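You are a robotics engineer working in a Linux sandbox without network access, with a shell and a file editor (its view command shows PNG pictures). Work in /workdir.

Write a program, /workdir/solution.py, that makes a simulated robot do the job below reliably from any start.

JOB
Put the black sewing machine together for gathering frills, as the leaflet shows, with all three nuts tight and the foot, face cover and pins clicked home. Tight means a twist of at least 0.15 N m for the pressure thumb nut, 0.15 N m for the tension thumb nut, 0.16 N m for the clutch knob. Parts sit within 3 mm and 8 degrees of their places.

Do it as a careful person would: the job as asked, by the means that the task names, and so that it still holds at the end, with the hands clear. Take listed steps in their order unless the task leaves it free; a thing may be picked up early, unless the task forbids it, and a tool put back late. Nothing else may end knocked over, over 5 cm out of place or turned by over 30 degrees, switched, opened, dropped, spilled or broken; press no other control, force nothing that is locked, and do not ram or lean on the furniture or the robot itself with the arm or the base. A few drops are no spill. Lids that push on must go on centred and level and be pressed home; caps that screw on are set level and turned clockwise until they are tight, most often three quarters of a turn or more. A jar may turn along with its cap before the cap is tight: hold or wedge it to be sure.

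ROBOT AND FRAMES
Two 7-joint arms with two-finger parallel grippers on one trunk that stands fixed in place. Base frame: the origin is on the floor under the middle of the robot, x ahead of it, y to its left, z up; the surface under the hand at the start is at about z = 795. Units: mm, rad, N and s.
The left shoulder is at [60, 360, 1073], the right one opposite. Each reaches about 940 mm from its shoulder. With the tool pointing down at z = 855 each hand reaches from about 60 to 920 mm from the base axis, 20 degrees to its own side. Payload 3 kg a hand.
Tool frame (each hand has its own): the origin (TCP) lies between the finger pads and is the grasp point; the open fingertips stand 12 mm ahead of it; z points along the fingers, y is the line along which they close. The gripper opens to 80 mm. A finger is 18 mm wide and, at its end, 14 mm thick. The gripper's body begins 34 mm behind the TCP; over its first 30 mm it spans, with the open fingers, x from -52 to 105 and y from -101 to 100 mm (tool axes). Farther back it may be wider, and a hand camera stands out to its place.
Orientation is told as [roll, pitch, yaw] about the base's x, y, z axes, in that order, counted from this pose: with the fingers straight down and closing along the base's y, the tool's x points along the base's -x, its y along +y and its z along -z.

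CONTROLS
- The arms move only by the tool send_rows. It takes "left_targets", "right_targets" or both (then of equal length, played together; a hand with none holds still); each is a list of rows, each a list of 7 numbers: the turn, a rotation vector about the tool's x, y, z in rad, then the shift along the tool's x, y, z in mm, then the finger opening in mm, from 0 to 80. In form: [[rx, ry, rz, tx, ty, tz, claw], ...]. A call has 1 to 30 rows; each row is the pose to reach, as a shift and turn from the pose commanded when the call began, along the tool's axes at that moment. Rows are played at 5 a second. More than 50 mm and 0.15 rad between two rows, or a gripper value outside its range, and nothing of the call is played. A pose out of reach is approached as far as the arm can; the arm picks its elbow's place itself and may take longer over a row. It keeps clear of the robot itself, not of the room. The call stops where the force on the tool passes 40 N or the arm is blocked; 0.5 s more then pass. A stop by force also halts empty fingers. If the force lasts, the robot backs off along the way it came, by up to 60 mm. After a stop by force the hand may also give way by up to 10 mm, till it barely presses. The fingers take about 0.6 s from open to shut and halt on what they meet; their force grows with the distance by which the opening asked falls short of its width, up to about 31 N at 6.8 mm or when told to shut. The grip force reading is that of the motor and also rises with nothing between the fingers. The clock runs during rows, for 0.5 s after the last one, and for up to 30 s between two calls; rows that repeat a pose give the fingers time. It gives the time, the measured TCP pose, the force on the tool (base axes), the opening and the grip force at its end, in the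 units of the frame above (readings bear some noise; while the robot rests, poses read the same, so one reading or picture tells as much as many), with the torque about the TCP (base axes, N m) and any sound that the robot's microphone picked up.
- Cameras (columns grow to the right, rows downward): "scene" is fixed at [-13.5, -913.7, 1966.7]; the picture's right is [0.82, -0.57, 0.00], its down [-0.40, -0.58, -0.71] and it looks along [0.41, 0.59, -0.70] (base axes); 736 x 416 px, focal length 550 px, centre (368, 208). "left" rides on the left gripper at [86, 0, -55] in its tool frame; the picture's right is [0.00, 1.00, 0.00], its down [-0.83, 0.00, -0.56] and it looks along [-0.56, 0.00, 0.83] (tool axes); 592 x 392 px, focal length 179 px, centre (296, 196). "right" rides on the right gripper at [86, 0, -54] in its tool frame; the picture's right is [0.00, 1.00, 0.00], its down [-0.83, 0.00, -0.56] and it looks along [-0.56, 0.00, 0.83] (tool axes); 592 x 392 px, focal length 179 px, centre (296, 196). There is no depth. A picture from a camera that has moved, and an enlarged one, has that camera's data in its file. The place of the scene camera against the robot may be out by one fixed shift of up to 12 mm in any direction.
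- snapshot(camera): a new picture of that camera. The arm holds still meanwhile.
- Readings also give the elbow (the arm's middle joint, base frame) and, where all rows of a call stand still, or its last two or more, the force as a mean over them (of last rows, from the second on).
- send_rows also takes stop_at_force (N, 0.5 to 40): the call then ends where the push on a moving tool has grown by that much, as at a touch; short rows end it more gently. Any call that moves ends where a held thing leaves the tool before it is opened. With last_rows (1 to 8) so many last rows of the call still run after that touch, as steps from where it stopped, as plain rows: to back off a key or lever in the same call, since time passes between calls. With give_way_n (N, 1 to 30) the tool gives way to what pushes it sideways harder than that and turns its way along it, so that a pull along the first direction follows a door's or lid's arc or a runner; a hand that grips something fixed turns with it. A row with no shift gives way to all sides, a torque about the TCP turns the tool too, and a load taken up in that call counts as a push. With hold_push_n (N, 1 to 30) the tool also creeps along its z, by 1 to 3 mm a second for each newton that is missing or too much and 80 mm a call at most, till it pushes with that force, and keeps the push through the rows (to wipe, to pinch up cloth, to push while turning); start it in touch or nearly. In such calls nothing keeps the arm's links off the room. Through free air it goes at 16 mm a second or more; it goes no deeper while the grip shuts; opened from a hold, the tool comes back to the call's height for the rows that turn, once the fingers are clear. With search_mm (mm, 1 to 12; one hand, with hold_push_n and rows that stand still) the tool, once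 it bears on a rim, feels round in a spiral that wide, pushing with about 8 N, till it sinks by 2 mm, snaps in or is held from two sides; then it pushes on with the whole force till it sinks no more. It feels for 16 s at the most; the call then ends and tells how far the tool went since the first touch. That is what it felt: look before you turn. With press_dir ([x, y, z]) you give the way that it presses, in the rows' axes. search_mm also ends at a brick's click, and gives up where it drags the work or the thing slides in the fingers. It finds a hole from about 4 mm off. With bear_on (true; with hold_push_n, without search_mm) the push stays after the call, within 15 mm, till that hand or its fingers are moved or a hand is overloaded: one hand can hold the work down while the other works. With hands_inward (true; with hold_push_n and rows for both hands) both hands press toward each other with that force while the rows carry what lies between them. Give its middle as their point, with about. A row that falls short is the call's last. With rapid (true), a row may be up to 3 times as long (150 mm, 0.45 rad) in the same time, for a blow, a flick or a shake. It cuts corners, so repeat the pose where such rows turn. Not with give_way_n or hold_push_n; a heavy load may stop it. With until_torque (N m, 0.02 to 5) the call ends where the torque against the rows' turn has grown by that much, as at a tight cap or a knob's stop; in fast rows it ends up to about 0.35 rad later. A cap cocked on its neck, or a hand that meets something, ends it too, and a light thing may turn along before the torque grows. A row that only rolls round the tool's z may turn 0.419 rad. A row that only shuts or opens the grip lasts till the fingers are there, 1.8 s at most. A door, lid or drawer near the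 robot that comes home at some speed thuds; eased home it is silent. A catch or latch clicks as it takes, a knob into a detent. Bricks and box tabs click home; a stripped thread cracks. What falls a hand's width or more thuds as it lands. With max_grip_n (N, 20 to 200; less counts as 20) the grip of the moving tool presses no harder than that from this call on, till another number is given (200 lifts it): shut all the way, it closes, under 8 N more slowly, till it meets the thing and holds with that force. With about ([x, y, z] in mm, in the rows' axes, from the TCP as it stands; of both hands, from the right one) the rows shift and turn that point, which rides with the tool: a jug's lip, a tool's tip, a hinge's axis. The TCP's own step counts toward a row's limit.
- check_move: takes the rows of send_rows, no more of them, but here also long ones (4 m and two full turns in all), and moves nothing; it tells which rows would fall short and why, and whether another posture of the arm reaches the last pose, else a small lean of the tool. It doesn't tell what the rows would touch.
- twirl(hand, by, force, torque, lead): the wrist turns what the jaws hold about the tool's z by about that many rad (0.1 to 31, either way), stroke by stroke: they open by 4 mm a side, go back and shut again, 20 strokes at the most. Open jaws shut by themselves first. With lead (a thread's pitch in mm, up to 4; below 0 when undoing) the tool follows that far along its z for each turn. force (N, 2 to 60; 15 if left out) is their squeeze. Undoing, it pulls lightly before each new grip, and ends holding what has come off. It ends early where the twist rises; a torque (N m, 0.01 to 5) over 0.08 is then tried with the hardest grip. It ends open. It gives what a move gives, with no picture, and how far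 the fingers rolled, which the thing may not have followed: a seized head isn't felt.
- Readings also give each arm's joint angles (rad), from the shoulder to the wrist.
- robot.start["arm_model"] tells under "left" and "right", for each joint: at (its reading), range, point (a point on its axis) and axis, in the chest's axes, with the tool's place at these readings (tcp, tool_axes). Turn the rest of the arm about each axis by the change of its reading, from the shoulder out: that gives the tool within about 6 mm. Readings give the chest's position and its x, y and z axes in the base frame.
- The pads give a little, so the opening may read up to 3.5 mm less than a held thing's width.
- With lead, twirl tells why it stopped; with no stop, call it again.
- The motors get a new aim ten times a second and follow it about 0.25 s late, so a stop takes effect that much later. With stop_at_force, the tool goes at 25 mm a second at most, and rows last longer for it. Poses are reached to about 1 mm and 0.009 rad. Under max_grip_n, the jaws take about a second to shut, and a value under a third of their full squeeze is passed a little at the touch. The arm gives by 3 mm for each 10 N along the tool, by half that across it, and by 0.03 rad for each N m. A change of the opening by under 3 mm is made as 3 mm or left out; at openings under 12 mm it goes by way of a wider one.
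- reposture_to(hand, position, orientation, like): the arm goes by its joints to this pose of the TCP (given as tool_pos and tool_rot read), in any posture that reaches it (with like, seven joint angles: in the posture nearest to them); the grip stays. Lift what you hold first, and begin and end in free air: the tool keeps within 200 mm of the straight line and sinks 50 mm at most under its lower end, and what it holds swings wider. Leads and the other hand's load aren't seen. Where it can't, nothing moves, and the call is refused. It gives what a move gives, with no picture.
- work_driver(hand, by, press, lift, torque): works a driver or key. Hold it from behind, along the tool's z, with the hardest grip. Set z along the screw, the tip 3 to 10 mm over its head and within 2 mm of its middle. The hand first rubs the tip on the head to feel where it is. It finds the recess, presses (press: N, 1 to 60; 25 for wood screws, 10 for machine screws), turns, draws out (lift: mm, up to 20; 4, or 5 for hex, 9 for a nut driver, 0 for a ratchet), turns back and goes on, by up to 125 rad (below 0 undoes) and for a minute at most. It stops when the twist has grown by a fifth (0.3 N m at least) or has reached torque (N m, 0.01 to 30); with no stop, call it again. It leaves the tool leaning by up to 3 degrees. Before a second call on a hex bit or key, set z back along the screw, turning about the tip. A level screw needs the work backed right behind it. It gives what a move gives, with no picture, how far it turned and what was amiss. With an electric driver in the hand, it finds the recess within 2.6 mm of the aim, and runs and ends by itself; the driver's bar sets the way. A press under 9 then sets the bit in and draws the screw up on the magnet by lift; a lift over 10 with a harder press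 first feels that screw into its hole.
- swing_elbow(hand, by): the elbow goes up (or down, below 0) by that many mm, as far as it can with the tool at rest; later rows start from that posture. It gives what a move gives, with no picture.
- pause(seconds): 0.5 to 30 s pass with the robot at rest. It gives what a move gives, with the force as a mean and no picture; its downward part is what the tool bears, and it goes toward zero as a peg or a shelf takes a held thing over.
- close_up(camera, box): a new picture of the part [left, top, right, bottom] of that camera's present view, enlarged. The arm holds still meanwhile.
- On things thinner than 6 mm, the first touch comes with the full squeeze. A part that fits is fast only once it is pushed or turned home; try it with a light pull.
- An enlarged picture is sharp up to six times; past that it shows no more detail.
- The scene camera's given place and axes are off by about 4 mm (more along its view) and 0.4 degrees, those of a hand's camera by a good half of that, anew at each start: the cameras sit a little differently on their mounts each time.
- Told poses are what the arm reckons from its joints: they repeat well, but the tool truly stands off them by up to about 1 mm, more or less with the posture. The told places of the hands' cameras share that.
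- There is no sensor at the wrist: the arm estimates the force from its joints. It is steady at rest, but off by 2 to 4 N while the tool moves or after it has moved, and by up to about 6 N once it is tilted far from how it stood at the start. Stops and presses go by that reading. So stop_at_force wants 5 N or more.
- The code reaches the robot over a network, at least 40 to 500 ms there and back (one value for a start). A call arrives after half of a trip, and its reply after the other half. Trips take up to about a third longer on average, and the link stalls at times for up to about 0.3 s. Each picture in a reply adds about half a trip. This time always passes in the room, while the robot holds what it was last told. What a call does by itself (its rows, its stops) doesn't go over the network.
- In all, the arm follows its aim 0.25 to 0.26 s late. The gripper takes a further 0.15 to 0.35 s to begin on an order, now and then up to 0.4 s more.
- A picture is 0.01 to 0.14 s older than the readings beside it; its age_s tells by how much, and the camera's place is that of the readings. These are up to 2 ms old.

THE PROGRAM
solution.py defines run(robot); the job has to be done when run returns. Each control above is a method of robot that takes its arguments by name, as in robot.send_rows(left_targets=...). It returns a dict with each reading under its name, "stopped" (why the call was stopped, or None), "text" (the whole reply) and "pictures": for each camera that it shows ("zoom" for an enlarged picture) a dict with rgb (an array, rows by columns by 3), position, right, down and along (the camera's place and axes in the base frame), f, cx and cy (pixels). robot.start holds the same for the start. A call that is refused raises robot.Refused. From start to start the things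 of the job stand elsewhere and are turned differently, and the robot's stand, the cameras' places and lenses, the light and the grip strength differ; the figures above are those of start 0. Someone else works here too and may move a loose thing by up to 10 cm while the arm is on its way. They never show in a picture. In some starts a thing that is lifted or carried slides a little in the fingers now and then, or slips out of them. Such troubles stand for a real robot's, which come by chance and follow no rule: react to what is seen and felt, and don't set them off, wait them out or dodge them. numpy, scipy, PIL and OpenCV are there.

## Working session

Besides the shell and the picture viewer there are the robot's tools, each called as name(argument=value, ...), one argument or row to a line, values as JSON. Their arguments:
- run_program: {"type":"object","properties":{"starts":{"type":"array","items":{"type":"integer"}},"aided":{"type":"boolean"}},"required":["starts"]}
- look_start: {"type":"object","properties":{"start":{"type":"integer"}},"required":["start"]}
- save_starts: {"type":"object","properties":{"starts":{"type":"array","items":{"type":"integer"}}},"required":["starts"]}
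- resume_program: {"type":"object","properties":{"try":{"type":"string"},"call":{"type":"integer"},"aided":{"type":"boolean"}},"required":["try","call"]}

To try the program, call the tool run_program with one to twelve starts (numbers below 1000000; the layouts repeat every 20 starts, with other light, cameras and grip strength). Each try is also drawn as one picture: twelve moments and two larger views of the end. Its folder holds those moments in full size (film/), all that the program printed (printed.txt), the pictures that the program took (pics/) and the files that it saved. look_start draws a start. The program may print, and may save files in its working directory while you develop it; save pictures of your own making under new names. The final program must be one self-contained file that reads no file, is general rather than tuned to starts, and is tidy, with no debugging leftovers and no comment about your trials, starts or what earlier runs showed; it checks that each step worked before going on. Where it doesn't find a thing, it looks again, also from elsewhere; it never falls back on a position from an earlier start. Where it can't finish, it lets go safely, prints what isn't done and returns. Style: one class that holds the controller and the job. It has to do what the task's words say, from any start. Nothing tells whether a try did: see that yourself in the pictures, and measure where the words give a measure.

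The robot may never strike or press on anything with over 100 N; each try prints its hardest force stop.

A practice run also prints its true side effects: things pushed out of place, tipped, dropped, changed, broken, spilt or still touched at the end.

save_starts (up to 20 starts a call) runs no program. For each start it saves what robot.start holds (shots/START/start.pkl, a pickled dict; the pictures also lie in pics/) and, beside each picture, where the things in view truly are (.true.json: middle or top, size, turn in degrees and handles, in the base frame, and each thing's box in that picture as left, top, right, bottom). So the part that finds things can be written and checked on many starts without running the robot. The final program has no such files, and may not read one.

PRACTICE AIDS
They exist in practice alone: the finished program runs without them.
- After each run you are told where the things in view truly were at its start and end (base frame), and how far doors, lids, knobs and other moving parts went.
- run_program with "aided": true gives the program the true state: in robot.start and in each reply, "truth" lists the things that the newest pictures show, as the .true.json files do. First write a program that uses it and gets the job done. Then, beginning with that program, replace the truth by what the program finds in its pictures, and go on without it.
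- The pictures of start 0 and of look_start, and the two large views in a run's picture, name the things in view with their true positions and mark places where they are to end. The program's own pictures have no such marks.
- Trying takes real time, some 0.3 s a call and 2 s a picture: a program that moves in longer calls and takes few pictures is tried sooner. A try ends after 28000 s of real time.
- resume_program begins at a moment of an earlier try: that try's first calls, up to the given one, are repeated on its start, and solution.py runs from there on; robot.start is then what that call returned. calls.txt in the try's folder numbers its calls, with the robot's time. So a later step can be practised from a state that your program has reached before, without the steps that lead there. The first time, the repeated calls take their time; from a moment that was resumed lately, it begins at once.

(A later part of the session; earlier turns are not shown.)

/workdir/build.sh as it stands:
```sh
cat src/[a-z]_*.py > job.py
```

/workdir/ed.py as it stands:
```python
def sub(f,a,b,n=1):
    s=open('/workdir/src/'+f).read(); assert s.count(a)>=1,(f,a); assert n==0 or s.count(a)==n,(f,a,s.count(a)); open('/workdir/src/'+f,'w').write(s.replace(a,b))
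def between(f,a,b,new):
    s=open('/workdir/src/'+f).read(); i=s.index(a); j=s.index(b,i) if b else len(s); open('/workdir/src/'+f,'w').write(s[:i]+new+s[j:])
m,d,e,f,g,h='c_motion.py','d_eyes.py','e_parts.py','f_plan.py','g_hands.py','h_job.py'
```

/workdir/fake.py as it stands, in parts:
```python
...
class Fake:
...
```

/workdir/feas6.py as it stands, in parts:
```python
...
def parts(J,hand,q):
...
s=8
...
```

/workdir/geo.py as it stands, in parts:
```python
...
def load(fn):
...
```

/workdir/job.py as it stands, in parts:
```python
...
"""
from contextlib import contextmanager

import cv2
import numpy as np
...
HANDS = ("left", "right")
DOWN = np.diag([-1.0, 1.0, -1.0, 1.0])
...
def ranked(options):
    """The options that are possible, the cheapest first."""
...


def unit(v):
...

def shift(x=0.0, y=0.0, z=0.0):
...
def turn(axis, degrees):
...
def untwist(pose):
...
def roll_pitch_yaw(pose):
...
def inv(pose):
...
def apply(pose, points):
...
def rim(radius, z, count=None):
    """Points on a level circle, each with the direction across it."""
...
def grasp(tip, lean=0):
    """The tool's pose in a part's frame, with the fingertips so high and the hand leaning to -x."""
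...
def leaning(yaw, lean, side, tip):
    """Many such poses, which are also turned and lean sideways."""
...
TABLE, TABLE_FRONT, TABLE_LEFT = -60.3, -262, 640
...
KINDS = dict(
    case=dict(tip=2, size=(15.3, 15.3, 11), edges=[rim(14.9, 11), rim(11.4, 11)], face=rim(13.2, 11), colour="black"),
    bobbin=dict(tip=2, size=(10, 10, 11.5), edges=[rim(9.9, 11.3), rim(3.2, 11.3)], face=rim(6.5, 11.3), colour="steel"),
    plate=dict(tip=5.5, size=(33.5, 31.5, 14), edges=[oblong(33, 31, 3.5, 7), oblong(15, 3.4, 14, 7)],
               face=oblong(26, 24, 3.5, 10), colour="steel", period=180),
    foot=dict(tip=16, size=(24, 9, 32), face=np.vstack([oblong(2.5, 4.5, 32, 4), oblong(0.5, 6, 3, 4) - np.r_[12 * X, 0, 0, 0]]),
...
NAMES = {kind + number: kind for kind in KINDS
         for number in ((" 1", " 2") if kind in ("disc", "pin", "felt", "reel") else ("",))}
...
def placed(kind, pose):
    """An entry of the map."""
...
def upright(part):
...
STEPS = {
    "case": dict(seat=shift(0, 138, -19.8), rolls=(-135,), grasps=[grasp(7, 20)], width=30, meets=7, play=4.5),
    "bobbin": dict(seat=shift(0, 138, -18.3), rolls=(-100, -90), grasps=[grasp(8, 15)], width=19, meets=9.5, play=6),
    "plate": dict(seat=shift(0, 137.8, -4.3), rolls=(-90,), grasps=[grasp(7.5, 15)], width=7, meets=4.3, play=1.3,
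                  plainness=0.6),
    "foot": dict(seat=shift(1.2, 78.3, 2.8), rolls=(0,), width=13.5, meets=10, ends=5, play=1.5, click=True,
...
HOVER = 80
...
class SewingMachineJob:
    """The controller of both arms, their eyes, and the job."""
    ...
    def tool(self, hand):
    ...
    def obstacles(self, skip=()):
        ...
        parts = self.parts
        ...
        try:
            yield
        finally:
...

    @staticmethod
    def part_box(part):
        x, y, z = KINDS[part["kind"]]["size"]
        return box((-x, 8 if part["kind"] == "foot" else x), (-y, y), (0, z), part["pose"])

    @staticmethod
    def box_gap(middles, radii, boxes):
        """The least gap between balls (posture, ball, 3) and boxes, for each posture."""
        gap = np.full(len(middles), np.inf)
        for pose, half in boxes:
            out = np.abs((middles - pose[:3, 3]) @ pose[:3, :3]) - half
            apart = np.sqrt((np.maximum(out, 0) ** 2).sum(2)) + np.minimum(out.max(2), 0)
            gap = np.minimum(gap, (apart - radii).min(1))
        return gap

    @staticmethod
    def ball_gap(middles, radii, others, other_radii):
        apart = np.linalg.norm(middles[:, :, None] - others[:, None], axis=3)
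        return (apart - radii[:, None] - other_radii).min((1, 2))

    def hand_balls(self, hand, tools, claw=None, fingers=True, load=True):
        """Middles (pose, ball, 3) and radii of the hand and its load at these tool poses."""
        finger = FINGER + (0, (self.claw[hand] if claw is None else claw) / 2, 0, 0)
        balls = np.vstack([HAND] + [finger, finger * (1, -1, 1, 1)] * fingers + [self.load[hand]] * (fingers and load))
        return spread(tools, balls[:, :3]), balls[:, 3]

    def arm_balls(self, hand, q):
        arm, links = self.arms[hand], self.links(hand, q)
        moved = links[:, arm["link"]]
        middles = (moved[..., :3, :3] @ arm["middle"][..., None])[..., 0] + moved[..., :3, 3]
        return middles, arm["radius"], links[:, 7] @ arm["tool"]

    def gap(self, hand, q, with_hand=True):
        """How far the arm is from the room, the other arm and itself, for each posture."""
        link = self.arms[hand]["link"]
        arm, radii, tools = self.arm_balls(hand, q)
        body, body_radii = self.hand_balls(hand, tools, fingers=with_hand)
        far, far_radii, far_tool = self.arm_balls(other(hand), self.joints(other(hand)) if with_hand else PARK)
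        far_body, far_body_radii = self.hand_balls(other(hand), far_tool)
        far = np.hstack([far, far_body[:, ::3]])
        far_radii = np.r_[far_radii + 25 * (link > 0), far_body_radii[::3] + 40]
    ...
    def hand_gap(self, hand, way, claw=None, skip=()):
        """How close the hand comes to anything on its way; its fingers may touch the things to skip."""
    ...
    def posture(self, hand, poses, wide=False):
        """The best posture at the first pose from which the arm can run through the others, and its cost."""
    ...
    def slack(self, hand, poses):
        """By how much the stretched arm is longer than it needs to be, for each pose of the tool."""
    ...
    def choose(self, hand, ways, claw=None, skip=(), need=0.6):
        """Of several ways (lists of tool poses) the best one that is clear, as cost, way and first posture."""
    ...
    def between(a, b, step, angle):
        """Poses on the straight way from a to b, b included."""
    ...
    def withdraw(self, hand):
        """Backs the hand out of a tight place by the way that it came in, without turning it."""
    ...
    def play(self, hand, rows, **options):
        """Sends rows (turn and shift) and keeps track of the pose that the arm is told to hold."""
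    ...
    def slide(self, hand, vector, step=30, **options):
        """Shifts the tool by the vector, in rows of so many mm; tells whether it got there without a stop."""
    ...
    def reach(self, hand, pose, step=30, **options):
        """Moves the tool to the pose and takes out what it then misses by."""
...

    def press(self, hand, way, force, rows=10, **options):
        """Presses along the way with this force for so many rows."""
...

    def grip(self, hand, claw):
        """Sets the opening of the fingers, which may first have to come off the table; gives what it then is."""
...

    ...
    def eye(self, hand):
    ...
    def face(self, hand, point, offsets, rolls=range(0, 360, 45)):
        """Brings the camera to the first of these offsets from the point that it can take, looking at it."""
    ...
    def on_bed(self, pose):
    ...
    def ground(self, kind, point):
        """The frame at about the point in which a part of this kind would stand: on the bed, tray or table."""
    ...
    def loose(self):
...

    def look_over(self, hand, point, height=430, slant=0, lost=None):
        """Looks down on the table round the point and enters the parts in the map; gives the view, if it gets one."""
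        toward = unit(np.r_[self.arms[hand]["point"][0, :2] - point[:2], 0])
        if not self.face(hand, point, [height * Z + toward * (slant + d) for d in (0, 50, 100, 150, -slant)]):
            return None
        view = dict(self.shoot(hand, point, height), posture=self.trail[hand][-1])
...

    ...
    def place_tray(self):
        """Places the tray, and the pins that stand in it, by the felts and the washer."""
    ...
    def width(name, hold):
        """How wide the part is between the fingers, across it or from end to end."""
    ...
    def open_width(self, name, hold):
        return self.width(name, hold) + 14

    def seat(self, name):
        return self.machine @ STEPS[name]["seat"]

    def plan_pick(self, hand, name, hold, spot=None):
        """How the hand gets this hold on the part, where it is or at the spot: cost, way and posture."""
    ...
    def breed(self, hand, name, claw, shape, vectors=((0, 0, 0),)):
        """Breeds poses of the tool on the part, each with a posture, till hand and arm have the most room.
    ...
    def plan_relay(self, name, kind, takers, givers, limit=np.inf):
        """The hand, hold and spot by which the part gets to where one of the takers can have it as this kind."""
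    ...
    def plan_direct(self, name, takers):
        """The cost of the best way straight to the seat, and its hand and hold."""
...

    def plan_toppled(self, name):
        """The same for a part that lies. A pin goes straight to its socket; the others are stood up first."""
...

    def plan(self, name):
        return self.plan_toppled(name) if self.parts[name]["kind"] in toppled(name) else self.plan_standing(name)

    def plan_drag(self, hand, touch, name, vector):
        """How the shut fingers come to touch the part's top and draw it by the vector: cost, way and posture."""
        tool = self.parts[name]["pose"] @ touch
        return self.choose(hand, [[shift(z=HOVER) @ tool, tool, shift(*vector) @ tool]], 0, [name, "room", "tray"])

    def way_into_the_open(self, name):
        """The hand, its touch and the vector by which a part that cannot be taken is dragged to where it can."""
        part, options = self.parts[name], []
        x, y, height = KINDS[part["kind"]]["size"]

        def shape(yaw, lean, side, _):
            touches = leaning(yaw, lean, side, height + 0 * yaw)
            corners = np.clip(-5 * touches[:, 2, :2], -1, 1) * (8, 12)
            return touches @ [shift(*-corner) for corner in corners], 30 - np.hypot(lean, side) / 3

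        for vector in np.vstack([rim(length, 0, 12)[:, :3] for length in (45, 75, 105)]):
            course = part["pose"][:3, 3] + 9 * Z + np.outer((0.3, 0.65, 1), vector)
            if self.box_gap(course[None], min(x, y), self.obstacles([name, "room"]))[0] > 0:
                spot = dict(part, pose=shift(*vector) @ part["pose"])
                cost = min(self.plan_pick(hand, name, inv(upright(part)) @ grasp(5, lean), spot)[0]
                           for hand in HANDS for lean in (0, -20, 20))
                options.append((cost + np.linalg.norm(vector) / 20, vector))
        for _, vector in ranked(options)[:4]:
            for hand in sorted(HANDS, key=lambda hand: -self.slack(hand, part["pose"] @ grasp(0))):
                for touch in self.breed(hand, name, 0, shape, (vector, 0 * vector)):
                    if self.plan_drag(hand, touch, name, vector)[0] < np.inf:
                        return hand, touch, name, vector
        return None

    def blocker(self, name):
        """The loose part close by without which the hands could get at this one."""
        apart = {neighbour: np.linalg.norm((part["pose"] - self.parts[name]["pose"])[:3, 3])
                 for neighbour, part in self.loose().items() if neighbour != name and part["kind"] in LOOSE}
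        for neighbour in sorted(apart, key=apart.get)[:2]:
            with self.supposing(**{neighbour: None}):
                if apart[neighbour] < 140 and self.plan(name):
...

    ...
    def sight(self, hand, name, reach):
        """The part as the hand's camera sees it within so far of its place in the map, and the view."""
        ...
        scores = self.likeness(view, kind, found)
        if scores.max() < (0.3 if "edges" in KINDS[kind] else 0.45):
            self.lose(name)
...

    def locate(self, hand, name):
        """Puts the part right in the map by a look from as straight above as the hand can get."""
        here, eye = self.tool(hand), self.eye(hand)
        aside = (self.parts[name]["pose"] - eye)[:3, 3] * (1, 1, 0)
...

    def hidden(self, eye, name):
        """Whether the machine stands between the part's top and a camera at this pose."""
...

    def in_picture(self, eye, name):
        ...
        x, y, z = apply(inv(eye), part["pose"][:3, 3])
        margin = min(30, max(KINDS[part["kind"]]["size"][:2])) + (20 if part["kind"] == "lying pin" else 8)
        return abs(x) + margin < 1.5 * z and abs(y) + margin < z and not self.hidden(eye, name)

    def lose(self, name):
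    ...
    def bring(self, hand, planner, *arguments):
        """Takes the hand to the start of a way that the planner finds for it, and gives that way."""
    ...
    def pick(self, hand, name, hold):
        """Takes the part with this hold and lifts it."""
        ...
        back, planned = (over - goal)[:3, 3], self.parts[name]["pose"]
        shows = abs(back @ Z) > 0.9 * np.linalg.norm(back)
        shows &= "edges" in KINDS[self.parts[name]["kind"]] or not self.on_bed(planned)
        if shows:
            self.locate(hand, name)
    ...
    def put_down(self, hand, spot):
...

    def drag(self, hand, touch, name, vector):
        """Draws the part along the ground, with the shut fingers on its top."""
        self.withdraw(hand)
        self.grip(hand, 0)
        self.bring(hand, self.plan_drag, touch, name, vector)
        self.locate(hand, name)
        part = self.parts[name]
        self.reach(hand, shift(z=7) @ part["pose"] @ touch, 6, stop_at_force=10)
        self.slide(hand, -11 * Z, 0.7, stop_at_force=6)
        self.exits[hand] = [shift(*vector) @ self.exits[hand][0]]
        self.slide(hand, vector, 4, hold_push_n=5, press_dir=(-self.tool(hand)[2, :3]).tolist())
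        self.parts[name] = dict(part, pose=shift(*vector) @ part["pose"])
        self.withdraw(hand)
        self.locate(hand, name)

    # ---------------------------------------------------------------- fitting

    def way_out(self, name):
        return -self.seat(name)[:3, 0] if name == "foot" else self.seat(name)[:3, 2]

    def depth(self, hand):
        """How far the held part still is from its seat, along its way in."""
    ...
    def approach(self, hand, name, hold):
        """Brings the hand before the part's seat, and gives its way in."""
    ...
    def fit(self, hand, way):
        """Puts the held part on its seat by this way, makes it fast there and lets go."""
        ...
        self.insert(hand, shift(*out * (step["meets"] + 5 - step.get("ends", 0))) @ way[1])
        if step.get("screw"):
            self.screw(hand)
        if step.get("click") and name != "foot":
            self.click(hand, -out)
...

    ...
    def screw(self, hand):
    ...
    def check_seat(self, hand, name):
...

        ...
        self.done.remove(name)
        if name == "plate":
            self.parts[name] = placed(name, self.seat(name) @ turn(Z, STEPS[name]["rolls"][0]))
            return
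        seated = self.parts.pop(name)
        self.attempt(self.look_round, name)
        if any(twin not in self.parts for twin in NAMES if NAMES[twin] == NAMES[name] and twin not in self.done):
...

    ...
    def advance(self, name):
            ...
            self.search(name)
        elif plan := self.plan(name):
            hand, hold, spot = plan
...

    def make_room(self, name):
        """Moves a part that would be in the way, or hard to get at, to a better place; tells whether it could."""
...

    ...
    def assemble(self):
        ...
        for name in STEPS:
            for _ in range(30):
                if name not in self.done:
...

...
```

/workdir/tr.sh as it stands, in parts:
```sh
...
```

```bash
cd /workdir && grep -i "long_spring\|plate" runs/028_start252/trace.txt | sh tr.sh | cut -c1-220 | head -70; cat iss.sh dr.sh; cat harness.py
```

```text
pick plate r lean15 [-193.6, 270.5] [0.77 1.5 17d] o 21.0
!! advance plate RuntimeError it is not where it was
>> search plate [-193.8, 272.0]
>> found plate [-168.7, 349.5] 0.9 
pick plate r lean15 [-168.7, 349.5] [0.77 2.2 17d] [0.52 0.8 50d] o 7.5
!! advance plate RuntimeError it slipped out of the fingers
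>> search plate [168.9, -44.8, 273.9]
>> found plate [186.5, -46.4] 0.86 
pick plate r lean18 [186.5, -46.4] [0.81 2.0 1d] [0.51 0.5 27d] o 7.2
put plate [-98.7, 388.0] [0.71 2.3 1d]
pick plate l lean15 [-98.7, 388.0] [0.86 0.7 20d] [0.75 1.2 50d] o 7.5
fit plate l stop(0.3 0.5 3.3|1 2 -1) S3(1.4 0.2 -1.2|0 2 -0) free(1.4 0.2 -1.3|-0 3 5) free(0.6 0.8 26.7|-1 2 -2)
pick long_spring r lean15 [154.9, -37.5] o 27.9
!! advance long_spring RuntimeError it is not where it was
>> search long_spring [154.9, -37.5]
>> found lying long_spring [130.8, -186.2] 0.56 
pick long_spring r lean92 [130.8, -186.2] [0.65 0.6 0d] [0.70 0.7 24d] o 12.6
put long_spring [196.6, -63.4] [0.68 4.3 0d]
pick long_spring r lean54 [196.6, -63.4] [0.51 1.8 18d] [0.80 11.0 54d] o 26.7
!! advance long_spring RuntimeError it is not quite where it seemed to be
pick long_spring r lean42 [200.9, -61.7, -51.3] o 26.7
!! advance long_spring RuntimeError it is not where it was
>> search long_spring [207.9, -52.3, -53.8]
>> found lying long_spring [196.3, -62.7] 0.57 
pick long_spring r lean54 [196.3, -62.7] [0.53 2.2 18d] [0.84 11.5 54d] o 26.7
!! advance long_spring RuntimeError it is not quite where it seemed to be
pick long_spring r lean42 [201.1, -61.5, -51.0] o 26.7
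!! advance long_spring RuntimeError it is not where it was
>> search long_spring [207.9, -52.3, -53.8]
>> found lying long_spring [195.6, -65.5] 0.57 
pick long_spring r lean42 [195.6, -65.5] [0.60 6.7 32d] o 26.7
!! advance long_spring RuntimeError it has been moved
pick long_spring r lean42 [195.2, -72.2] [0.49 1.0 32d] [0.73 8.6 62d] o 26.7
!! advance long_spring RuntimeError it is not quite where it seemed to be
pick long_spring r lean42 [186.4, -74.7] [0.51 24.5 32d] o 26.7
!! advance long_spring RuntimeError it has been moved
pick long_spring r lean42 [187.6, -50.2] [0.55 14.3 32d] o 26.7
!! advance long_spring RuntimeError it has been moved
pick long_spring r lean54 [189.3, -64.5] [0.74 7.0 19d] [0.76 10.3 51d] o 26.7
!! advance long_spring RuntimeError it is not quite where it seemed to be
pick long_spring r lean42 [197.8, -66.7, -52.0] [0.49 2.9 32d] [0.60 10.0 63d] o 26.7
!! advance long_spring RuntimeError it is not quite where it seemed to be
pick long_spring r lean54 [202.4, -60.5, -52.0] [0.65 8.1 19d] o 26.7
!! advance long_spring RuntimeError it has been moved
pick long_spring r lean54 [195.7, -65.1, -52.0] [0.67 0.6 19d] [0.68 5.2 54d] o 26.7
!! advance long_spring RuntimeError it is not quite where it seemed to be
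pick long_spring r lean73 [196.8, -62.9, -57.5] [0.70 1.8 18d] [0.72 1.6 53d] o 18.6
put long_spring [196.8, -58.3] [0.72 4.2 18d]
pick long_spring r lean73 [196.8, -58.3] [0.77 0.9 18d] [0.56 3.0 53d] o 18.9
put long_spring [199.6, -61.0] [0.72 1.1 19d]
pick long_spring r lean73 [199.6, -61.0] [0.77 0.8 18d] [0.62 2.2 53d] o 18.9
put long_spring [197.7, -59.3] [0.74 3.1 19d]
pick long_spring r lean42 [197.7, -59.3] [0.60 8.8 33d] o 27.9
!! advance long_spring RuntimeError it has been moved
pick long_spring r lean42 [198.1, -68.1] [0.50 5.1 32d] [0.75 5.9 62d] o 27.9
!! advance long_spring RuntimeError it is not quite where it seemed to be
pick long_spring r lean42 [188.6, -71.8] [0.52 24.8 32d] o 27.9
!! advance long_spring RuntimeError it has been moved
pick long_spring r lean73 [188.7, -47.0] [0.75 16.3 18d] o 32.7
!! advance long_spring RuntimeError it has been moved
pick long_spring l lean42 [198.5, -60.1] [0.50 5.6 34d] o 26.7
!! advance long_spring RuntimeError it has been moved
pick long_spring l lean42 [203.7, -62.1] [0.46 12.2 33d] o 26.7
!! advance long_spring RuntimeError it has been moved
pick long_spring l lean42 [210.1, -72.5] [0.47 0.3 33d] o 26.7
!! advance long_spring RuntimeError it is not where it was
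>> search long_spring [208.9, -51.9, -54.3]
>> found lying long_spring [197.0, -62.5] 0.58 
pick long_spring r lean42 [197.0, -62.5] [0.59 6.1 32d] [0.74 10.1 63d] o 26.7
!! advance long_spring RuntimeError it is not quite where it seemed to be
for f in "$@"; do echo "== $f"; sh tr.sh runs/$f/trace.txt | grep -E "${PAT:-!!|>>|GAVE|REFUSED|make_room|survey|S5\(|Error}" | sed -E 's/\(([-0-9.]+) ([-0-9.]+) ([-0-9.]+)\|[^)]*\)/(\3)/g' | awk '{ if (length($0)>300) print substr($0,1,200) " ... " substr($0,length($0)-90); else print }' | uniq -c | sed 's/^ *1 //'; done
for f in "$@"; do echo "=== $f"; sh tr.sh runs/$f/trace.txt | sed -E 's/\(([-0-9.]+) ([-0-9.]+) ([-0-9.]+)\|[^)]*\)/(\3)/g; s/!! advance [a-z_]+( [12])? RuntimeError/!!/; s/([0-9])\.[0-9]([],])/\1\2/g' | grep -v '^>> search' | cut -c1-150; done
"""Practice harness: logs calls, keeps checkpoints."""
import pickle, json, os, time, numpy as np
np.set_printoptions(precision=2,suppress=True,linewidth=190)
class Proxy:
    def __init__(s,robot,n=0,verbose=True):
        s._r=robot; s.n=n; s.start=robot.start; s.Refused=robot.Refused; s.job=None; s.verbose=verbose; s.truth=None
    def __getattr__(s,name):
        f=getattr(s._r,name)
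        def g(**kw):
            try: r=f(**kw)
            except s.Refused as e:
                print('   REFUSED',name,str(e)[:30],kw.get('hand'),np.round(kw.get('like',0),2),np.round(s.job.joints(kw.get('hand','left')),2),file=open('trace.txt','a')); raise
            s.n+=1; s.truth=r.get('truth')
            if 'left_tool_pos' in r: pickle.dump((s.n,name,kw,{k:v for k,v in r.items() if k not in('pictures','truth','arm_model')}),open('log.pkl','ab'))
            if s.verbose and 'left_tool_pos' in r and name not in('snapshot','close_up') and (s.verbose>1 or r['stopped'] or 'heard' in r or 'out of reach' in r['text'] or name!='reposture_to' and (len(kw)>1 or 'mean force' in r['text'])):
                hs=[kw['hand']] if 'hand' in kw else [h for h in('left','right') if h+'_targets' in kw]
                for h in hs:
                    p=np.array(r[h+'_tool_pos'])
                    if s.job is not None and s.job.machine is not None: p=np.linalg.inv(s.job.machine)[:3]@np.r_[p,1]
                    o={k:(np.round(v,2).tolist() if k!='hand' else v) for k,v in kw.items() if k not in('left_targets','right_targets','hand','position','orientation','like')}
                    dq=f" dq={np.abs(np.array(kw['like'])-r[h+'_joint angles']).max():.2f}" if 'like' in kw else ''
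                    print(f"  #{s.n} {r['time']} {name[:6]} {h[0]} p={p.round(1).tolist()} F={r[h+'_ft_force']} M={np.linalg.norm(r[h+'_moment']):.2f} o={r[h+'_opening']}/{r[h+'_gripper_force']}{dq}",'STOP' if r['stopped'] else '',*o.values(), ('q='+str(np.round(r[h+'_joint angles'],2).tolist())) if s.verbose>1 else '')
                for l in r['text'].split('\n'):
                    if l and 'changed by as much' not in l and not l.startswith(('time','left_','right_','chest','left joints','right joints','stops so far','hardest press')): print('      >>',l.replace('the commanded pose now lies on the row\'s line, as far along as the tool got','').replace('the force on the tool changed by as much as was asked','force'))
            return r
        return g
def checkpoint(J,tag):
    d={k:v for k,v in J.__dict__.items() if k not in('robot',)}
    d['now']={k:v for k,v in d['now'].items() if k!='pictures'}
    pickle.dump((J.robot.n,d),open(f'state_{tag}.pkl','wb')); print(f'== CHECKPOINT {tag} call {J.robot.n}')
def begin(cls,robot,verbose=True):
    if robot.start.get('time',1)<0.01:
        P=Proxy(robot,0,verbose); J=cls(P); J.resumed_=None
    else:
        import glob
        best=None
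        for f in sorted(glob.glob('/workdir/runs/*/state_*.pkl'))[::-1]:
            try: n_,d_=pickle.load(open(f,'rb'))
            except Exception: continue
            dt=robot.start['time']-d_['now']['time']
            dq=max(np.abs(np.array(robot.start[h+'_joint angles'])-d_['now'][h+'_joint angles']).max() for h in('left','right'))
            e=dq*100+abs(dt)
            if best is None or e<best[0]-1e-9: best=(e,f,n_,d_)
            if e<0.1: break
        _,fn,n,d=best; print('resumed',fn,best[0])
        J=cls.__new__(cls); J.__dict__.update(d); P=J.robot=Proxy(robot,n,verbose); J.resumed_=fn.split('state_')[1][:-4]
        if 'left_tool_pos' in robot.start: J.now=robot.start
    P.job=J
    return J
```

```bash
cd /workdir && cat > p1.py <<'EOF'
from ed import *
# plate
sub('b_steps.py','seat=shift(0, 137.8, -4.3)','seat=shift(0, 138.3, -4.3)')
between(m,'    def press(self','    def grip(self','''    def press(self, hand, way, force, rows=10, circle=0, **options):
        """Presses along the way with this force for so many rows, in which the tool may go round a level circle."""
        axes = self.tool(hand)[:3, :3]
        shifts = np.vstack([rim(circle, 0, rows - 1)[:, :3], 0 * Z]) @ axes
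        self.play(hand, np.c_[0 * shifts, shifts], hold_push_n=force, press_dir=(way @ axes).tolist(), **options)

''')
sub(g,'''        if step.get("screw"):
            self.screw(hand)
''','''        if name == "plate":
            self.press(hand, -out, 9, 16, circle=2.8)
        if step.get("screw"):
            self.screw(hand)
''')
# lying parts
sub(g,'''        """Puts the part right in the map by a look from as straight above as the hand can get."""
        here''','''        """Puts a part with clear edges right in the map by a look from as straight above as the hand can get."""
        if "edges" not in KINDS[self.parts[name]["kind"]]:
            return
        here''')
sub(g,'''    def hidden(self''','''    def inspect(self, name):
        """Puts a round part that lies right in the map by a look from straight above: from aslant its patch misleads."""
        place = self.parts[name]["pose"][:3, 3]
        for slant in (0, 0.15, 0.3):
            for hand in sorted(HANDS, key=lambda hand: -self.slack(hand, shift(*place) @ DOWN)):
                offsets = [height * (Z + slant * self.homeward(hand, place)) for height in (190, 270, 350)]
                if self.face(hand, place, [offset for offset in offsets if not self.hidden(shift(*place + offset), name)]):
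                    self.parts[name] = dict(self.sight(hand, name, 30)[0], spare=0)
                    return

    def hidden(self''')
sub(g,''' + (20 if part["kind"] == "lying pin" else 8)''',' + 8')
sub(g,'''        shows = abs(back @ Z) > 0.9 * np.linalg.norm(back)
        shows &= "edges" in KINDS[self.parts[name]["kind"]] or not self.on_bed(planned)
''','''        shows = abs(back @ Z) > 0.9 * np.linalg.norm(back) and "edges" in KINDS[self.parts[name]["kind"]]
''')
sub(e,'''    def look_over(self''','''    def homeward(self, hand, point):
        """The level direction from the point to the arm's shoulder."""
        return unit((self.arms[hand]["point"][0] - point) * (1, 1, 0))

    def look_over(self''')
sub(e,'''        toward = unit(np.r_[self.arms[hand]["point"][0, :2] - point[:2], 0])
        if not self.face(hand, point, [height * Z + toward * (slant + d) for d in (0, 50, 100, 150, -slant)]):
''','''        offsets = [height * Z + self.homeward(hand, point) * (slant + d) for d in (0, 50, 100, 150, -slant)]
        if not self.face(hand, point, offsets):
''')
sub(f,'''        return self.width(name, hold) + 14
''','''        return self.width(name, hold) + 14 + self.parts[name].get("spare", 0)
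''')
between(f,'    def plan_toppled(self','    def plan(self','''    @staticmethod
    def lying_hold(part, yaw, lean):
        tip = max(KINDS[part["kind"]]["tip"], 0.5 + 9 * np.sin(np.radians(abs(lean))))
        return inv(upright(part)) @ turn(Z, yaw) @ grasp(tip, lean)

    def plan_toppled(self, name):
        """The same for a part that lies. A pin goes straight to its socket; the others are stood up first."""
        part, kind = self.parts[name], self.parts[name]["kind"]
        holds = [self.lying_hold(part, yaw, lean)
                 for yaw in (0, 90, 180, 270) for lean in ((0,) if kind == "lying pin" else (30, 18, 0, -20, -42, -52))]
        givers = ranked((self.plan_pick(hand, name, hold)[0] + self.doubt[hand], hand, hold) for hand in HANDS for hold in holds)
        if kind == "lying pin":
            takers = self.takers(name, [shift(z=16) @ hold for hold in holds[::2]])
            cost, plan = self.plan_direct(name, takers)
            plan = cost < 16 and plan
        else:
            takers = self.takers(name) + [(6, hand, grasp(KINDS[NAMES[name]]["tip"])) for hand in HANDS]
            plan = self.plan_relay(name, NAMES[name], takers, [giver for giver in givers if giver[2][2, 2] < -0.55], 30)
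            takers = [(0, hand, hold) for hand in HANDS for hold in holds if hold[2, 2] < -0.7]
        return plan or self.plan_relay(name, kind, takers, givers) or "around" in KINDS[kind] and self.plan_askew(name, takers)

    def plan_askew(self, name, takers):
        """A relay for a round part that lies in a tight place: taken near an end, or askew so that the fingers turn it.

        The map then shows the part as it will be between the fingers.
        """
        part, options = self.parts[name], []
        end = max(0, KINDS[part["kind"]]["size"][0] - 12)
        for along, skew in product({0, -end, end}, (0, -25, 25, -48, 48)):
            spot = dict(part, pose=part["pose"] @ shift(along) @ turn(Z, skew), spare=abs(skew) / 2)
            for hand, lean in product(HANDS, (0, -20, 20, -35, 35, -50, 50)):
                hold = self.lying_hold(part, 0, lean)
                cost = self.plan_pick(hand, name, hold, spot)[0] + abs(lean) / 12 + abs(skew) / 20 + abs(along) / 20
                options.append((cost, hand, hold, spot))
        for *giver, spot in ranked(options)[:3]:
            if plan := self.plan_relay(name, part["kind"], takers, [giver]):
                self.parts[name] = spot
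                return plan
        return None

''')
sub('a_head.py','from contextlib import contextmanager\n','from contextlib import contextmanager\nfrom itertools import product\n')
between(h,'        elif plan := self.plan(name):','    def make_room','''        else:
            if "around" in KINDS[self.parts[name]["kind"]] and not self.on_bed(self.parts[name]["pose"]):
                self.inspect(name)
            self.take_on(name)

    def take_on(self, name):
        """Takes the part to its seat, or else nearer to being taken there."""
        if plan := self.plan(name):
            hand, hold, spot = plan
            self.pick(hand, name, hold)
            if spot:
                self.put_down(hand, spot)
            else:
                self.fit(hand, self.approach(hand, name, hold))
        elif (neighbour := self.blocker(name)) and self.make_room(neighbour):
            return
        elif self.parts[name]["score"] > 0.6 and (way := self.way_into_the_open(name)):
            self.drag(*way)
        else:
            self.lose(name)
            raise RuntimeError("no arm can take it to its seat")

''')
sub(h,'for _ in range(30):','for _ in range(40):')
EOF
python p1.py && sh build.sh && grep -n "open_width" job.py && cat > t_c1.py <<'EOF'
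from fake import *
import time
np.set_printoptions(precision=2,suppress=True,linewidth=200)
for run,k,xy in (('028_start243',3,(125.5,116)),('028_start256',16,(231,71.5))):
  for yaw in (0,45,90,135):
    F=Fake(k); J=F.J; J.__dict__.update(pickle.load(open(f'runs/{run}/map.pkl','rb'))); J.place_tray()
    for n in list(STEPS)[:14]: J.parts[n]=placed(NAMES[n],J.seat(n)); J.done.append(n)
    x=xy[0] if yaw or k!=3 else 133
    name='pin 1'; J.parts[name]=p0=placed('lying pin',J.machine@shift(x,xy[1],TABLE)@turn(Z,yaw))
    t=time.time(); r=J.plan(name); 
    if r:
        d=untwist(inv(p0['pose'])@J.parts[name]['pose']); G=upright(p0)@r[1]
        print(run,yaw,r[0],'lean',np.degrees(np.arccos(-G[2,2])).round(),'skew',np.degrees(d[2]).round(),'along',d[3].round(),r[2] and apply(inv(J.machine),r[2]['pose'][:3,3]),J.plan_pick(r[0],name,r[1])[0],round(time.time()-t))
    else: print(run,yaw,r,round(time.time()-t))
EOF
python t_c1.py
```

```text
1204:    def open_width(self, name, hold):
1222:            return self.choose(hand, ways, self.open_width(name, hold), skip)
1533:        self.grip(hand, self.open_width(name, hold))
1551:            self.grip(hand, self.open_width(name, hold))
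028_start243 0 None 1
028_start243 45 None 1
028_start243 90 None 1
028_start243 135 None 1
028_start256 0 None 7
028_start256 45 None 4
028_start256 90 left lean 50.0 skew 25.0 along 18.0 [-175.   -60.   -60.3] 4.513059331309533 4
028_start256 135 left lean 50.0 skew -25.0 along 0.0 [-175.   -60.   -60.3] 4.963649683220693 6
```

```bash
cd /workdir && cat > t_c2.py <<'EOF'
from fake import *
import time
np.set_printoptions(precision=1,suppress=True,linewidth=200)
for run,k,xy in (('028_start243',3,(133,116)),('028_start256',16,(231,71.5))):
    F=Fake(k); J=F.J; J.__dict__.update(pickle.load(open(f'runs/{run}/map.pkl','rb'))); J.place_tray()
    for n in list(STEPS)[:14]: J.parts[n]=placed(NAMES[n],J.seat(n)); J.done.append(n)
    print(J.machine[:3,3],np.degrees(roll_pitch_yaw(J.machine)[2]),J.arms['left']['point'][0],{n:apply(inv(J.machine),p['pose'][:3,3]).round()[:2].tolist() for n,p in J.loose().items()})
    name='pin 1'
    for lean in (0,-20,-35,-50,20):
        out=[]
        for yaw in range(-90,91,15):
            J.parts[name]=p0=placed('lying pin',J.machine@shift(*xy,TABLE)@turn(Z,yaw))
            G=p0['pose']@upright(p0)@J.lying_hold(p0,0,-lean)
            way=[shift(z=80)@G,G]
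            best=(0,)
            q,c=J.posture('left',way,True)
            out.append(f"{J.slack('left',way).min():.0f}/{J.hand_gap('left',way,20,[name,'room','tray']):.0f}/{c:.0f}")
        print(lean,*out)
EOF
python t_c2.py
```

```text
[638.9 -80.  800.5] -0.03514134333245951 [  60.   359.9 1073. ] {'reel 1': [25.0, -420.0], 'felt 1': [175.0, 393.0], 'felt 2': [161.0, 340.0], 'reel 2': [186.0, -26.0], 'pin 1': [149.0, 296.0], 'pin 2': [140.0, 261.0]}
0 13/-15/inf 13/-15/inf 13/-15/inf 13/-15/inf 13/-15/inf 13/-6/inf 13/-6/inf 13/-6/inf 13/-11/inf 13/-15/inf 13/-15/inf 13/-15/inf 13/-15/inf
-20 37/-16/5 52/-16/4 63/-16/4 71/-21/4 74/-27/9 74/-27/inf 69/-27/inf 61/-27/inf 48/-27/inf 33/-27/inf 15/-27/inf -3/-27/inf -21/-16/inf
-35 46/-21/2 70/-21/2 87/-21/2 97/-21/3 101/-43/4 100/-43/inf 95/-43/inf 83/-43/inf 65/-43/inf 39/-43/inf 10/-43/inf -22/-29/inf -53/-21/inf
-50 48/-30/3 79/-30/2 99/-30/3 107/-30/6 107/-40/3 107/-41/inf 106/-46/inf 95/-64/inf 72/-60/inf 39/-45/inf -1/-40/inf -44/-30/inf -86/-30/inf
20 -21/-16/inf -38/-16/inf -51/-16/inf -60/-16/inf -64/-7/inf -64/13/inf -58/23/inf -48/14/inf -34/-6/inf -17/-11/inf 1/-16/12 20/-16/inf 37/-16/inf
[639.   71.  800.2] -0.00876421800614498 [  60.1  360.  1072.9] {'reel 1': [-145.0, -237.0], 'reel 2': [41.0, -365.0], 'felt 1': [110.0, 328.0], 'felt 2': [133.0, 378.0], 'pin 1': [92.0, 287.0], 'pin 2': [77.0, 254.0]}
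0 -43/28/inf -43/31/inf -43/39/inf -43/39/inf -43/31/inf -43/26/inf -43/26/inf -43/26/inf -43/31/inf -43/39/inf -43/39/inf -43/31/inf -43/28/inf
-20 -29/28/inf -12/25/inf 1/28/inf 11/24/inf 17/9/inf 19/1/inf 17/0/inf 11/1/inf 1/9/inf -12/24/inf -29/28/inf -47/25/inf -66/28/inf
-35 -26/-1/inf 1/-1/5 23/-1/inf 37/-1/inf 45/-1/inf 47/-6/inf 45/-6/inf 37/-6/inf 23/-1/inf 1/-1/inf -26/-1/inf -57/-1/inf -89/-1/inf
-50 -29/-30/inf 7/-30/2 34/-30/4 50/-30/inf 55/-30/inf 55/-30/inf 55/-30/inf 50/-30/inf 34/-30/inf 7/-30/inf -30/-30/inf -71/-30/inf -114/-30/inf
20 -66/28/inf -84/36/inf -99/38/inf -111/38/inf -118/38/inf -121/38/inf -118/38/inf -111/38/inf -99/38/inf -83/38/inf -66/38/inf -47/36/inf -29/28/inf
```

```bash
cd /workdir && sed -i 's/G=p0\[.pose.\]@upright(p0)@J.lying_hold(p0,0,-lean)/G=p0["pose"]@upright(p0)@J.lying_hold(p0,180,lean)/; s/for lean in (0,-20,-35,-50,20)/for lean in (0,-10,-20,-35,-50,-60)/' t_c2.py && python t_c2.py | grep -v "^\["
```

```text
0 13/-15/inf 13/-15/inf 13/-15/inf 13/-15/inf 13/-15/inf 13/-7/inf 13/-7/inf 13/-7/inf 13/-11/inf 13/-15/inf 13/-15/inf 13/-15/inf 13/-15/inf
-10 27/-14/inf 34/-14/inf 40/-14/inf 45/-14/inf 47/-14/inf 46/-14/inf 44/-14/inf 39/-14/inf 33/-14/inf 24/-14/inf 15/-14/inf 6/-14/inf -3/-14/inf
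-20 37/-16/inf 52/-16/inf 63/-17/4 71/-17/4 74/-17/9 74/-17/inf 69/-17/inf 61/-17/inf 48/-17/inf 33/-17/inf 15/-17/inf -3/-16/inf -21/-16/inf
-35 46/-21/3 70/-21/inf 87/-24/3 97/-33/3 101/-33/4 100/-33/inf 95/-39/inf 83/-37/inf 65/-36/inf 39/-33/inf 10/-24/inf -22/-21/inf -53/-21/inf
-50 48/-26/3 79/-26/2 99/-27/3 107/-37/5 107/-40/3 107/-40/inf 106/-46/inf 95/-64/inf 72/-60/inf 39/-45/inf -1/-33/inf -44/-26/inf -86/-26/inf
-60 45/-34/4 80/-34/3 102/-34/1 108/-36/3 100/-41/inf 103/-43/18 108/-46/inf 98/-59/inf 72/-46/inf 34/-43/inf -12/-35/inf -60/-34/inf -108/-34/inf
0 -43/28/inf -43/31/inf -43/39/inf -43/39/inf -43/39/inf -43/39/inf -43/39/inf -43/39/inf -43/39/inf -43/39/inf -43/39/inf -43/31/inf -43/28/inf
-10 -34/28/inf -26/28/inf -19/33/inf -13/40/inf -10/40/inf -9/40/inf -10/40/inf -13/40/inf -19/40/inf -26/40/inf -34/33/inf -44/28/inf -53/28/inf
-20 -29/28/inf -12/25/inf 1/28/inf 11/36/inf 17/38/inf 19/38/inf 17/38/inf 11/38/inf 1/38/inf -12/36/inf -29/28/inf -47/25/inf -66/28/inf
-35 -26/23/inf 1/20/15 23/19/inf 37/22/inf 45/23/inf 47/23/inf 45/23/inf 37/23/inf 23/23/inf 1/22/inf -26/19/inf -57/20/inf -89/23/inf
-50 -29/5/inf 7/5/2 34/5/4 50/4/inf 55/5/inf 55/5/inf 55/3/inf 50/5/inf 34/5/inf 7/4/inf -30/5/inf -71/5/inf -114/5/inf
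-60 -35/-7/inf 6/-7/3 37/-7/3 53/-9/inf 54/-14/12 48/-19/inf 54/-21/inf 53/-19/inf 37/-14/inf 6/-9/inf -35/-7/inf -83/-7/inf -132/-7/inf
```

```bash
cd /workdir && for r in runs/02[2-8]_*; do f=$r/trace.txt; [ -f $f ] && grep -q "== dropped" $f && continue; n=$(grep -c "slipped" $f); e=$(grep ">> end" $f | sed 's/.*end \([0-9]*\).*/\1/'); echo -n "$(basename $r | sed s/_start/:/) end=$e "; grep -A3 "slipped" $f | grep -E ">> search|>> found|>> resume" | sed -E 's/^#[0-9]+ [0-9]+s >> //; s/search //; s/\.[0-9]([],])/\1/g; s/, -60\]/]/' | tr '\n' ' ' | cut -c1-260; echo; done
```

```text
022:186 end= 
022:196 end= 
023:181 end=20 washer [-167, -264, 38] found washer [-172, -259] 0.97 

023:183 end=3 foot [-129, -136, 126] found lying foot -1 [-26, 73, 0] 0.57 

023:190 end=3 
023:194 end=20 
023:199 end=20 
023:206 end=20 
025:220 end=0 
025:222 end=20 pressure_nut [-241, 140, -2] found pressure_nut [-237, 145] 0.79 

025:223 end=1 
025:224 end=8 tension_nut [-80, 72, 118] found lying tension_nut [249, -97] 0.42 

025:225 end=20 
025:227 end=20 
025:228 end=20 
025:230 end=10 case [209, 284, 17] found case [203, 317] 0.83 pressure_nut [0, 73, 255] found lying pressure_nut [35, -379] 0.47 

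025:231 end=1 bobbin [1, 137, 14] found lying bobbin [396, 397] 0.6 

025:235 end=15 pin 2 [65, 160, 138] found lying pin [422, 391] 0.58 

025:236 end=20 pressure_nut [-199, -59, -48] found pressure_nut [-199, -59] 0.9 

025:237 end=20 
026:220 end=20 pressure_nut [-108, -45, 136] found pressure_nut [-123, -8] 0.81  washer [91, 310, 35] found washer [91, 309, -44] 0.97  

026:223 end=1 
026:224 end=20 
026:230 end=20 plate [-84, 471, 19] found plate [-86, 469] 0.93  tension_nut [225, 5, 7] found tension_nut [226, 5] 0.92  

026:231 end=20 disc 1 [-124, -260, -13] found disc [-120, -265] 0.91  tension_nut [-232, -301, 14] found tension_nut [-232, -300] 0.93  

026:235 end=1 bobbin [53, 231, 101] found bobbin [35, 205] 0.62  

027:223 end=3 
027:235 end=3 
028:241 end=20 
028:243 end=14 pin 1 [105, 125, 144] found lying pin [125, 115] 0.54  

028:246 end=20 
028:249 end=20 
028:252 end=9 plate [168, -44, 273] found plate [186, -46] 0.86  

028:253 end=20 
028:254 end=20 disc 2 [-6, 243, 156] found disc [-19, 219] 0.71  short_spring [-195, -29, 4] found short_spring [-196, -25] 0.76  knob [58, -357, 14] found knob [58, -364] 0.7  

028:256 end=20 pin 2 [41, -11, 218] found lying pin [231, 71] 0.73  

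028:258 end=20 
028:259 end=20 
```

```bash
cd /workdir && cat > t_c3.py <<'EOF'
from fake import *
import time
np.set_printoptions(precision=1,suppress=True,linewidth=200)
for run,k in (('028_start243',3),('028_start256',16)):
    F=Fake(k); J=F.J; J.__dict__.update(pickle.load(open(f'runs/{run}/map.pkl','rb'))); J.place_tray()
    for n in list(STEPS)[:14]: J.parts[n]=placed(NAMES[n],J.seat(n)); J.done.append(n)
    J.parts.pop('reel 2')
    name='pin 1'
    def shape(yaw, lean, side, _):
        touches = leaning(yaw, lean, side, 0 * yaw)
        corners = np.clip(-5 * touches[:, 2, :2], -1, 1) * (8, 12)
        return touches @ [shift(*-corner) for corner in corners], 30 - np.hypot(lean, side) / 3
    for y in (160,120,80,40,-20,-100):
        out=[]
        for x in (120,140,170,220,280):
            J.parts[name]=p0=placed('lying pin',J.machine@shift(x,y,TABLE)); s=''
            for hand in HANDS:
                r=J.breed(hand,name,0,shape)
                s+=f"{hand[0]}{np.degrees(np.arccos(-r[0][2,2])):.0f}" if len(r) else '-'
            out.append(s.ljust(8))
        print(y,*out,flush=True)
EOF
time python t_c3.py
```

```text
160 l37-     l19-     l17-     l24-     --      
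120 l33-     l29-     l28-     l39-     --      
80 --       l39-     l42-     l51-     --      
40 --       --       --       --       --      
-20 -r34     -r37     -r37     --       --      
-100 -r26     -r23     -r19     --       --      
160 l31-     l18-     l13-     l14-     l34-    
120 l36-     l25-     l21-     l27-     l49-    
80 l34-     l33-     l37-     l39-     --      
40 --       l42-     l44-     l50-     --      
-20 --       --       --       --       --      
-100 --       --       --       --       --      
real	6m56.853s
user	6m46.798s
sys	0m9.914s
```

```bash
cd /workdir && cat > p2.py <<'EOF'
from ed import *
between(f,'    def plan_drag(self','    def blocker(self','''    def plan_drag(self, hand, touch, name, vector):
        """How the shut fingers come to this touch on the part and draw it by the vector: cost, way and posture."""
        tool = self.parts[name]["pose"] @ touch
        return self.choose(hand, [[shift(z=HOVER) @ tool, tool, shift(*vector) @ tool]], 0, [name, "room", "tray"])

    def way_into_the_open(self, name):
        """The hand, its touch and the vector by which a part that cannot be taken is dragged to where it can.

        The fingers touch its top, or the ground behind it if it can roll.
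        """
        part, options = self.parts[name], []
        x, y, height = KINDS[part["kind"]]["size"]

        def shape(yaw, lean, side, _):
            touches = shift(*point) @ leaning(yaw, lean, side, 0 * yaw)
            corners = np.clip(-5 * touches[:, 2, :2], -1, 1) * (8, 12)
            return touches @ [shift(*-corner) for corner in corners], 30 - np.hypot(lean, side) / 3

        for vector in np.vstack([rim(length, 0, 12)[:, :3] for length in (45, 75, 105, 135)]):
            course = part["pose"][:3, 3] + 9 * Z + np.outer((0.3, 0.65, 1), vector)
            if self.box_gap(course[None], min(x, y), self.obstacles([name, "room"]))[0] > 0:
                spot = placed("disc", shift(*vector) @ part["pose"])
                cost = min(self.plan_pick(hand, name, grasp(5, lean), spot)[0] for hand in HANDS for lean in (0, -20, -40))
                way = vector @ part["pose"][:3, :3]
                point = -way / np.abs(way[:2] / (x + 20, y + 20)).max() if self.rolls(name) else height * Z
                options.append((cost + np.linalg.norm(vector) / 20 + np.hypot(*point[:2]) / 10, vector, point))
        for _, vector, point in ranked(options)[:5]:
            vector = vector + np.hypot(*point[:2]) * unit(vector)
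            for hand in sorted(HANDS, key=lambda hand: -self.slack(hand, part["pose"] @ grasp(0))):
                for touch in self.breed(hand, name, 0, shape, (vector, 0 * vector)):
                    if self.plan_drag(hand, touch, name, vector)[0] < np.inf:
                        return hand, touch, name, vector
        return None

''')
between(g,'    def drag(self','    # -----','''    def drag(self, hand, touch, name, vector):
        """Draws the part along the ground with the shut fingers, which press on its top or rake it."""
        self.withdraw(hand)
        self.grip(hand, 0)
        self.bring(hand, self.plan_drag, touch, name, vector)
        self.locate(hand, name)
        part = self.parts[name]
        self.reach(hand, shift(z=7) @ part["pose"] @ touch, 6, stop_at_force=10)
        self.slide(hand, -11 * Z, 0.7, stop_at_force=6)
        self.exits[hand] = [shift(*vector) @ self.exits[hand][0]]
        if self.rolls(name):
            self.slide(hand, 1.5 * Z)
            self.slide(hand, vector, 4, stop_at_force=20)
            vector = vector - np.linalg.norm(apply(touch, 12 * Z)[:2]) * unit(vector) / 2
        else:
            self.slide(hand, vector, 4, hold_push_n=5, press_dir=(-self.tool(hand)[2, :3]).tolist())
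        self.parts[name] = dict(part, pose=shift(*vector) @ part["pose"])
        self.withdraw(hand)
        self.locate(hand, name)

''')
sub(f,'''    def seat(self, name):''','''    def rolls(self, name):
        """Whether the part is a round one that lies on its side."""
        return "around" in KINDS[self.parts[name]["kind"]]

    def seat(self, name):''')
sub(f,'''"around" in KINDS[kind] and self.plan_askew''','''self.rolls(name) and self.plan_askew''')
sub(h,'''if "around" in KINDS[self.parts[name]["kind"]] and not''','''if self.rolls(name) and not''')
sub(g,'''        if "edges" not in KINDS[self.parts[name]["kind"]]:
            return
''','''        if self.rolls(name):
            return
''')
sub(g,''' and "edges" in KINDS[self.parts[name]["kind"]]
''',''' and not self.rolls(name)
''')
sub(g,'''(0.3 if "edges" in KINDS[kind] else 0.45)''','''(0.45 if self.rolls(name) else 0.3)''')
sub(f,'(0, -25, 25, -48, 48)):','(0, -18, 18, -36, 36, -54, 54, -70, 70)):')
sub(f,'spare=abs(skew) / 2)','spare=50 * np.sin(np.radians(skew)) ** 2)')
sub(f,'''                hold = self.lying_hold(part, 0, lean)
''','''                hold = self.lying_hold(part, 0, lean) @ shift(-6 * np.sign(lean))
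''')
EOF
python p2.py && sh build.sh && cat > t_c4.py <<'EOF'
from job import *
for lean in (-35,35):
    p=placed('lying pin',np.eye(4)); G=upright(p)@SewingMachineJob.lying_hold(p,0,lean)
    for s in (0,-6*np.sign(lean)):
        H=G@shift(s); print(lean,s,apply(H,[(-9,0,12),(9,0,12)]).round(1).tolist())
EOF
python t_c4.py
```

```text
-35 0 [[7.4, 0.0, 0.5], [-7.4, 0.0, 10.8]]
-35 6 [[2.5, 0.0, 3.9], [-12.3, 0.0, 14.3]]
35 0 [[7.4, 0.0, 10.8], [-7.4, 0.0, 0.5]]
35 -6 [[12.3, 0.0, 14.3], [-2.5, 0.0, 3.9]]
```

```bash
cd /workdir && cat > p3.py <<'EOF'
from ed import *
between(f,'    @staticmethod\n    def lying_hold','    def plan_toppled','''    @staticmethod
    def lying_hold(part, lean, yaw=0, aside=0):
        """A hold on a toppled part that keeps the lowest corner of the fingers off the ground."""
        tip = max(KINDS[part["kind"]]["tip"], 0.5 + 9 * np.sin(np.radians(abs(lean))))
        return inv(upright(part)) @ turn(Z, yaw) @ shift(aside) @ grasp(tip, lean)

''')
sub(f,'self.lying_hold(part, yaw, lean)','self.lying_hold(part, lean, yaw)')
sub(f,'self.lying_hold(part, 0, lean) @ shift(-6 * np.sign(lean))','self.lying_hold(part, lean, aside=np.sign(lean) * max(0, 9.5 - radius))')
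sub(f,'''        end = max(0, KINDS[part["kind"]]["size"][0] - 12)
''','''        half, radius, _ = KINDS[part["kind"]]["size"]
        end = max(0, half - 12)
''')
EOF
python p3.py && sh build.sh && sed -i 's/    else: print(run,yaw,r,round(time.time()-t))/    else:\n        print(run,yaw,r,round(time.time()-t)); r=J.way_into_the_open(name); print("  drag",r and (r[0],r[3].round(),apply(inv(J.machine)@p0["pose"]@r[1],12*Z),np.degrees(np.arccos(-r[1][2,2])).round()),round(time.time()-t),flush=True)/' t_c1.py && time python t_c1.py
```

```text
028_start243 0 None 1
  drag None 77
028_start243 45 None 2
  drag None 75
028_start243 90 None 1
  drag None 73
028_start243 135 None 1
  drag None 73
028_start256 0 left lean 50.0 skew -70.0 along 0.0 [-175.   -60.   -60.3] 5.2843543280692575 8
028_start256 45 left lean 50.0 skew 70.0 along 0.0 [-175.   -60.   -60.3] 5.755129551477146 6
028_start256 90 left lean 50.0 skew 18.0 along 18.0 [-175.   -60.   -60.3] 4.18127774582141 8
028_start256 135 left lean 50.0 skew -36.0 along 18.0 [-175.   -60.   -60.3] 4.110884265987726 7
real	5m28.078s
user	5m24.165s
sys	0m4.051s
```

```bash
cd /workdir && cat > t_c5.py <<'EOF'
from fake import *
import time
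np.set_printoptions(precision=1,suppress=True,linewidth=200)
F=Fake(3); J=F.J; J.__dict__.update(pickle.load(open(f'runs/028_start243/map.pkl','rb'))); J.place_tray()
for n in list(STEPS)[:14]: J.parts[n]=placed(NAMES[n],J.seat(n)); J.done.append(n)
name='pin 1'
old=J.breed
def br(hand,name,claw,shape,vectors):
    p=apply(inv(J.machine)@J.parts[name]['pose']@shape(*np.zeros((4,1)))[0][0],12*Z)
    if hand=='right': return []
    r=[len(old(hand,name,claw,shape,v)) for v in ([0*vectors[0]],[vectors[0]])]
    print(hand,vectors[0],p,r,flush=True); return []
J.breed=br
for yaw in (45,135):
    J.parts[name]=p0=placed('lying pin',J.machine@shift(125.5,116,TABLE)@turn(Z,yaw))
    J.way_into_the_open(name)
EOF
time python t_c5.py
```

```text
left [  0.  107.5   0. ] [125.5  83.5 -60.3] [0, 4]
left [ 63.4 109.8   0. ] [ 99.6  71.1 -60.3] [0, 4]
left [  0.  137.5   0. ] [125.5  83.5 -60.3] [0, 4]
left [ 78.4 135.8   0. ] [ 99.6  71.1 -60.3] [0, 4]
left [137.5   0.    0. ] [ 93.  116.  -60.3] [0, 4]
left [49.4 85.6  0. ] [113.6  95.4 -60.3] [0, 4]
left [  0.  107.5   0. ] [125.5  83.5 -60.3] [0, 4]
left [ 64.4 111.6   0. ] [113.6  95.4 -60.3] [0, 4]
left [111.6  64.4   0. ] [104.9 104.1 -60.3] [0, 4]
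left [85.6 49.4  0. ] [104.9 104.1 -60.3] [0, 4]
real	1m21.844s
user	1m20.280s
sys	0m1.736s
```

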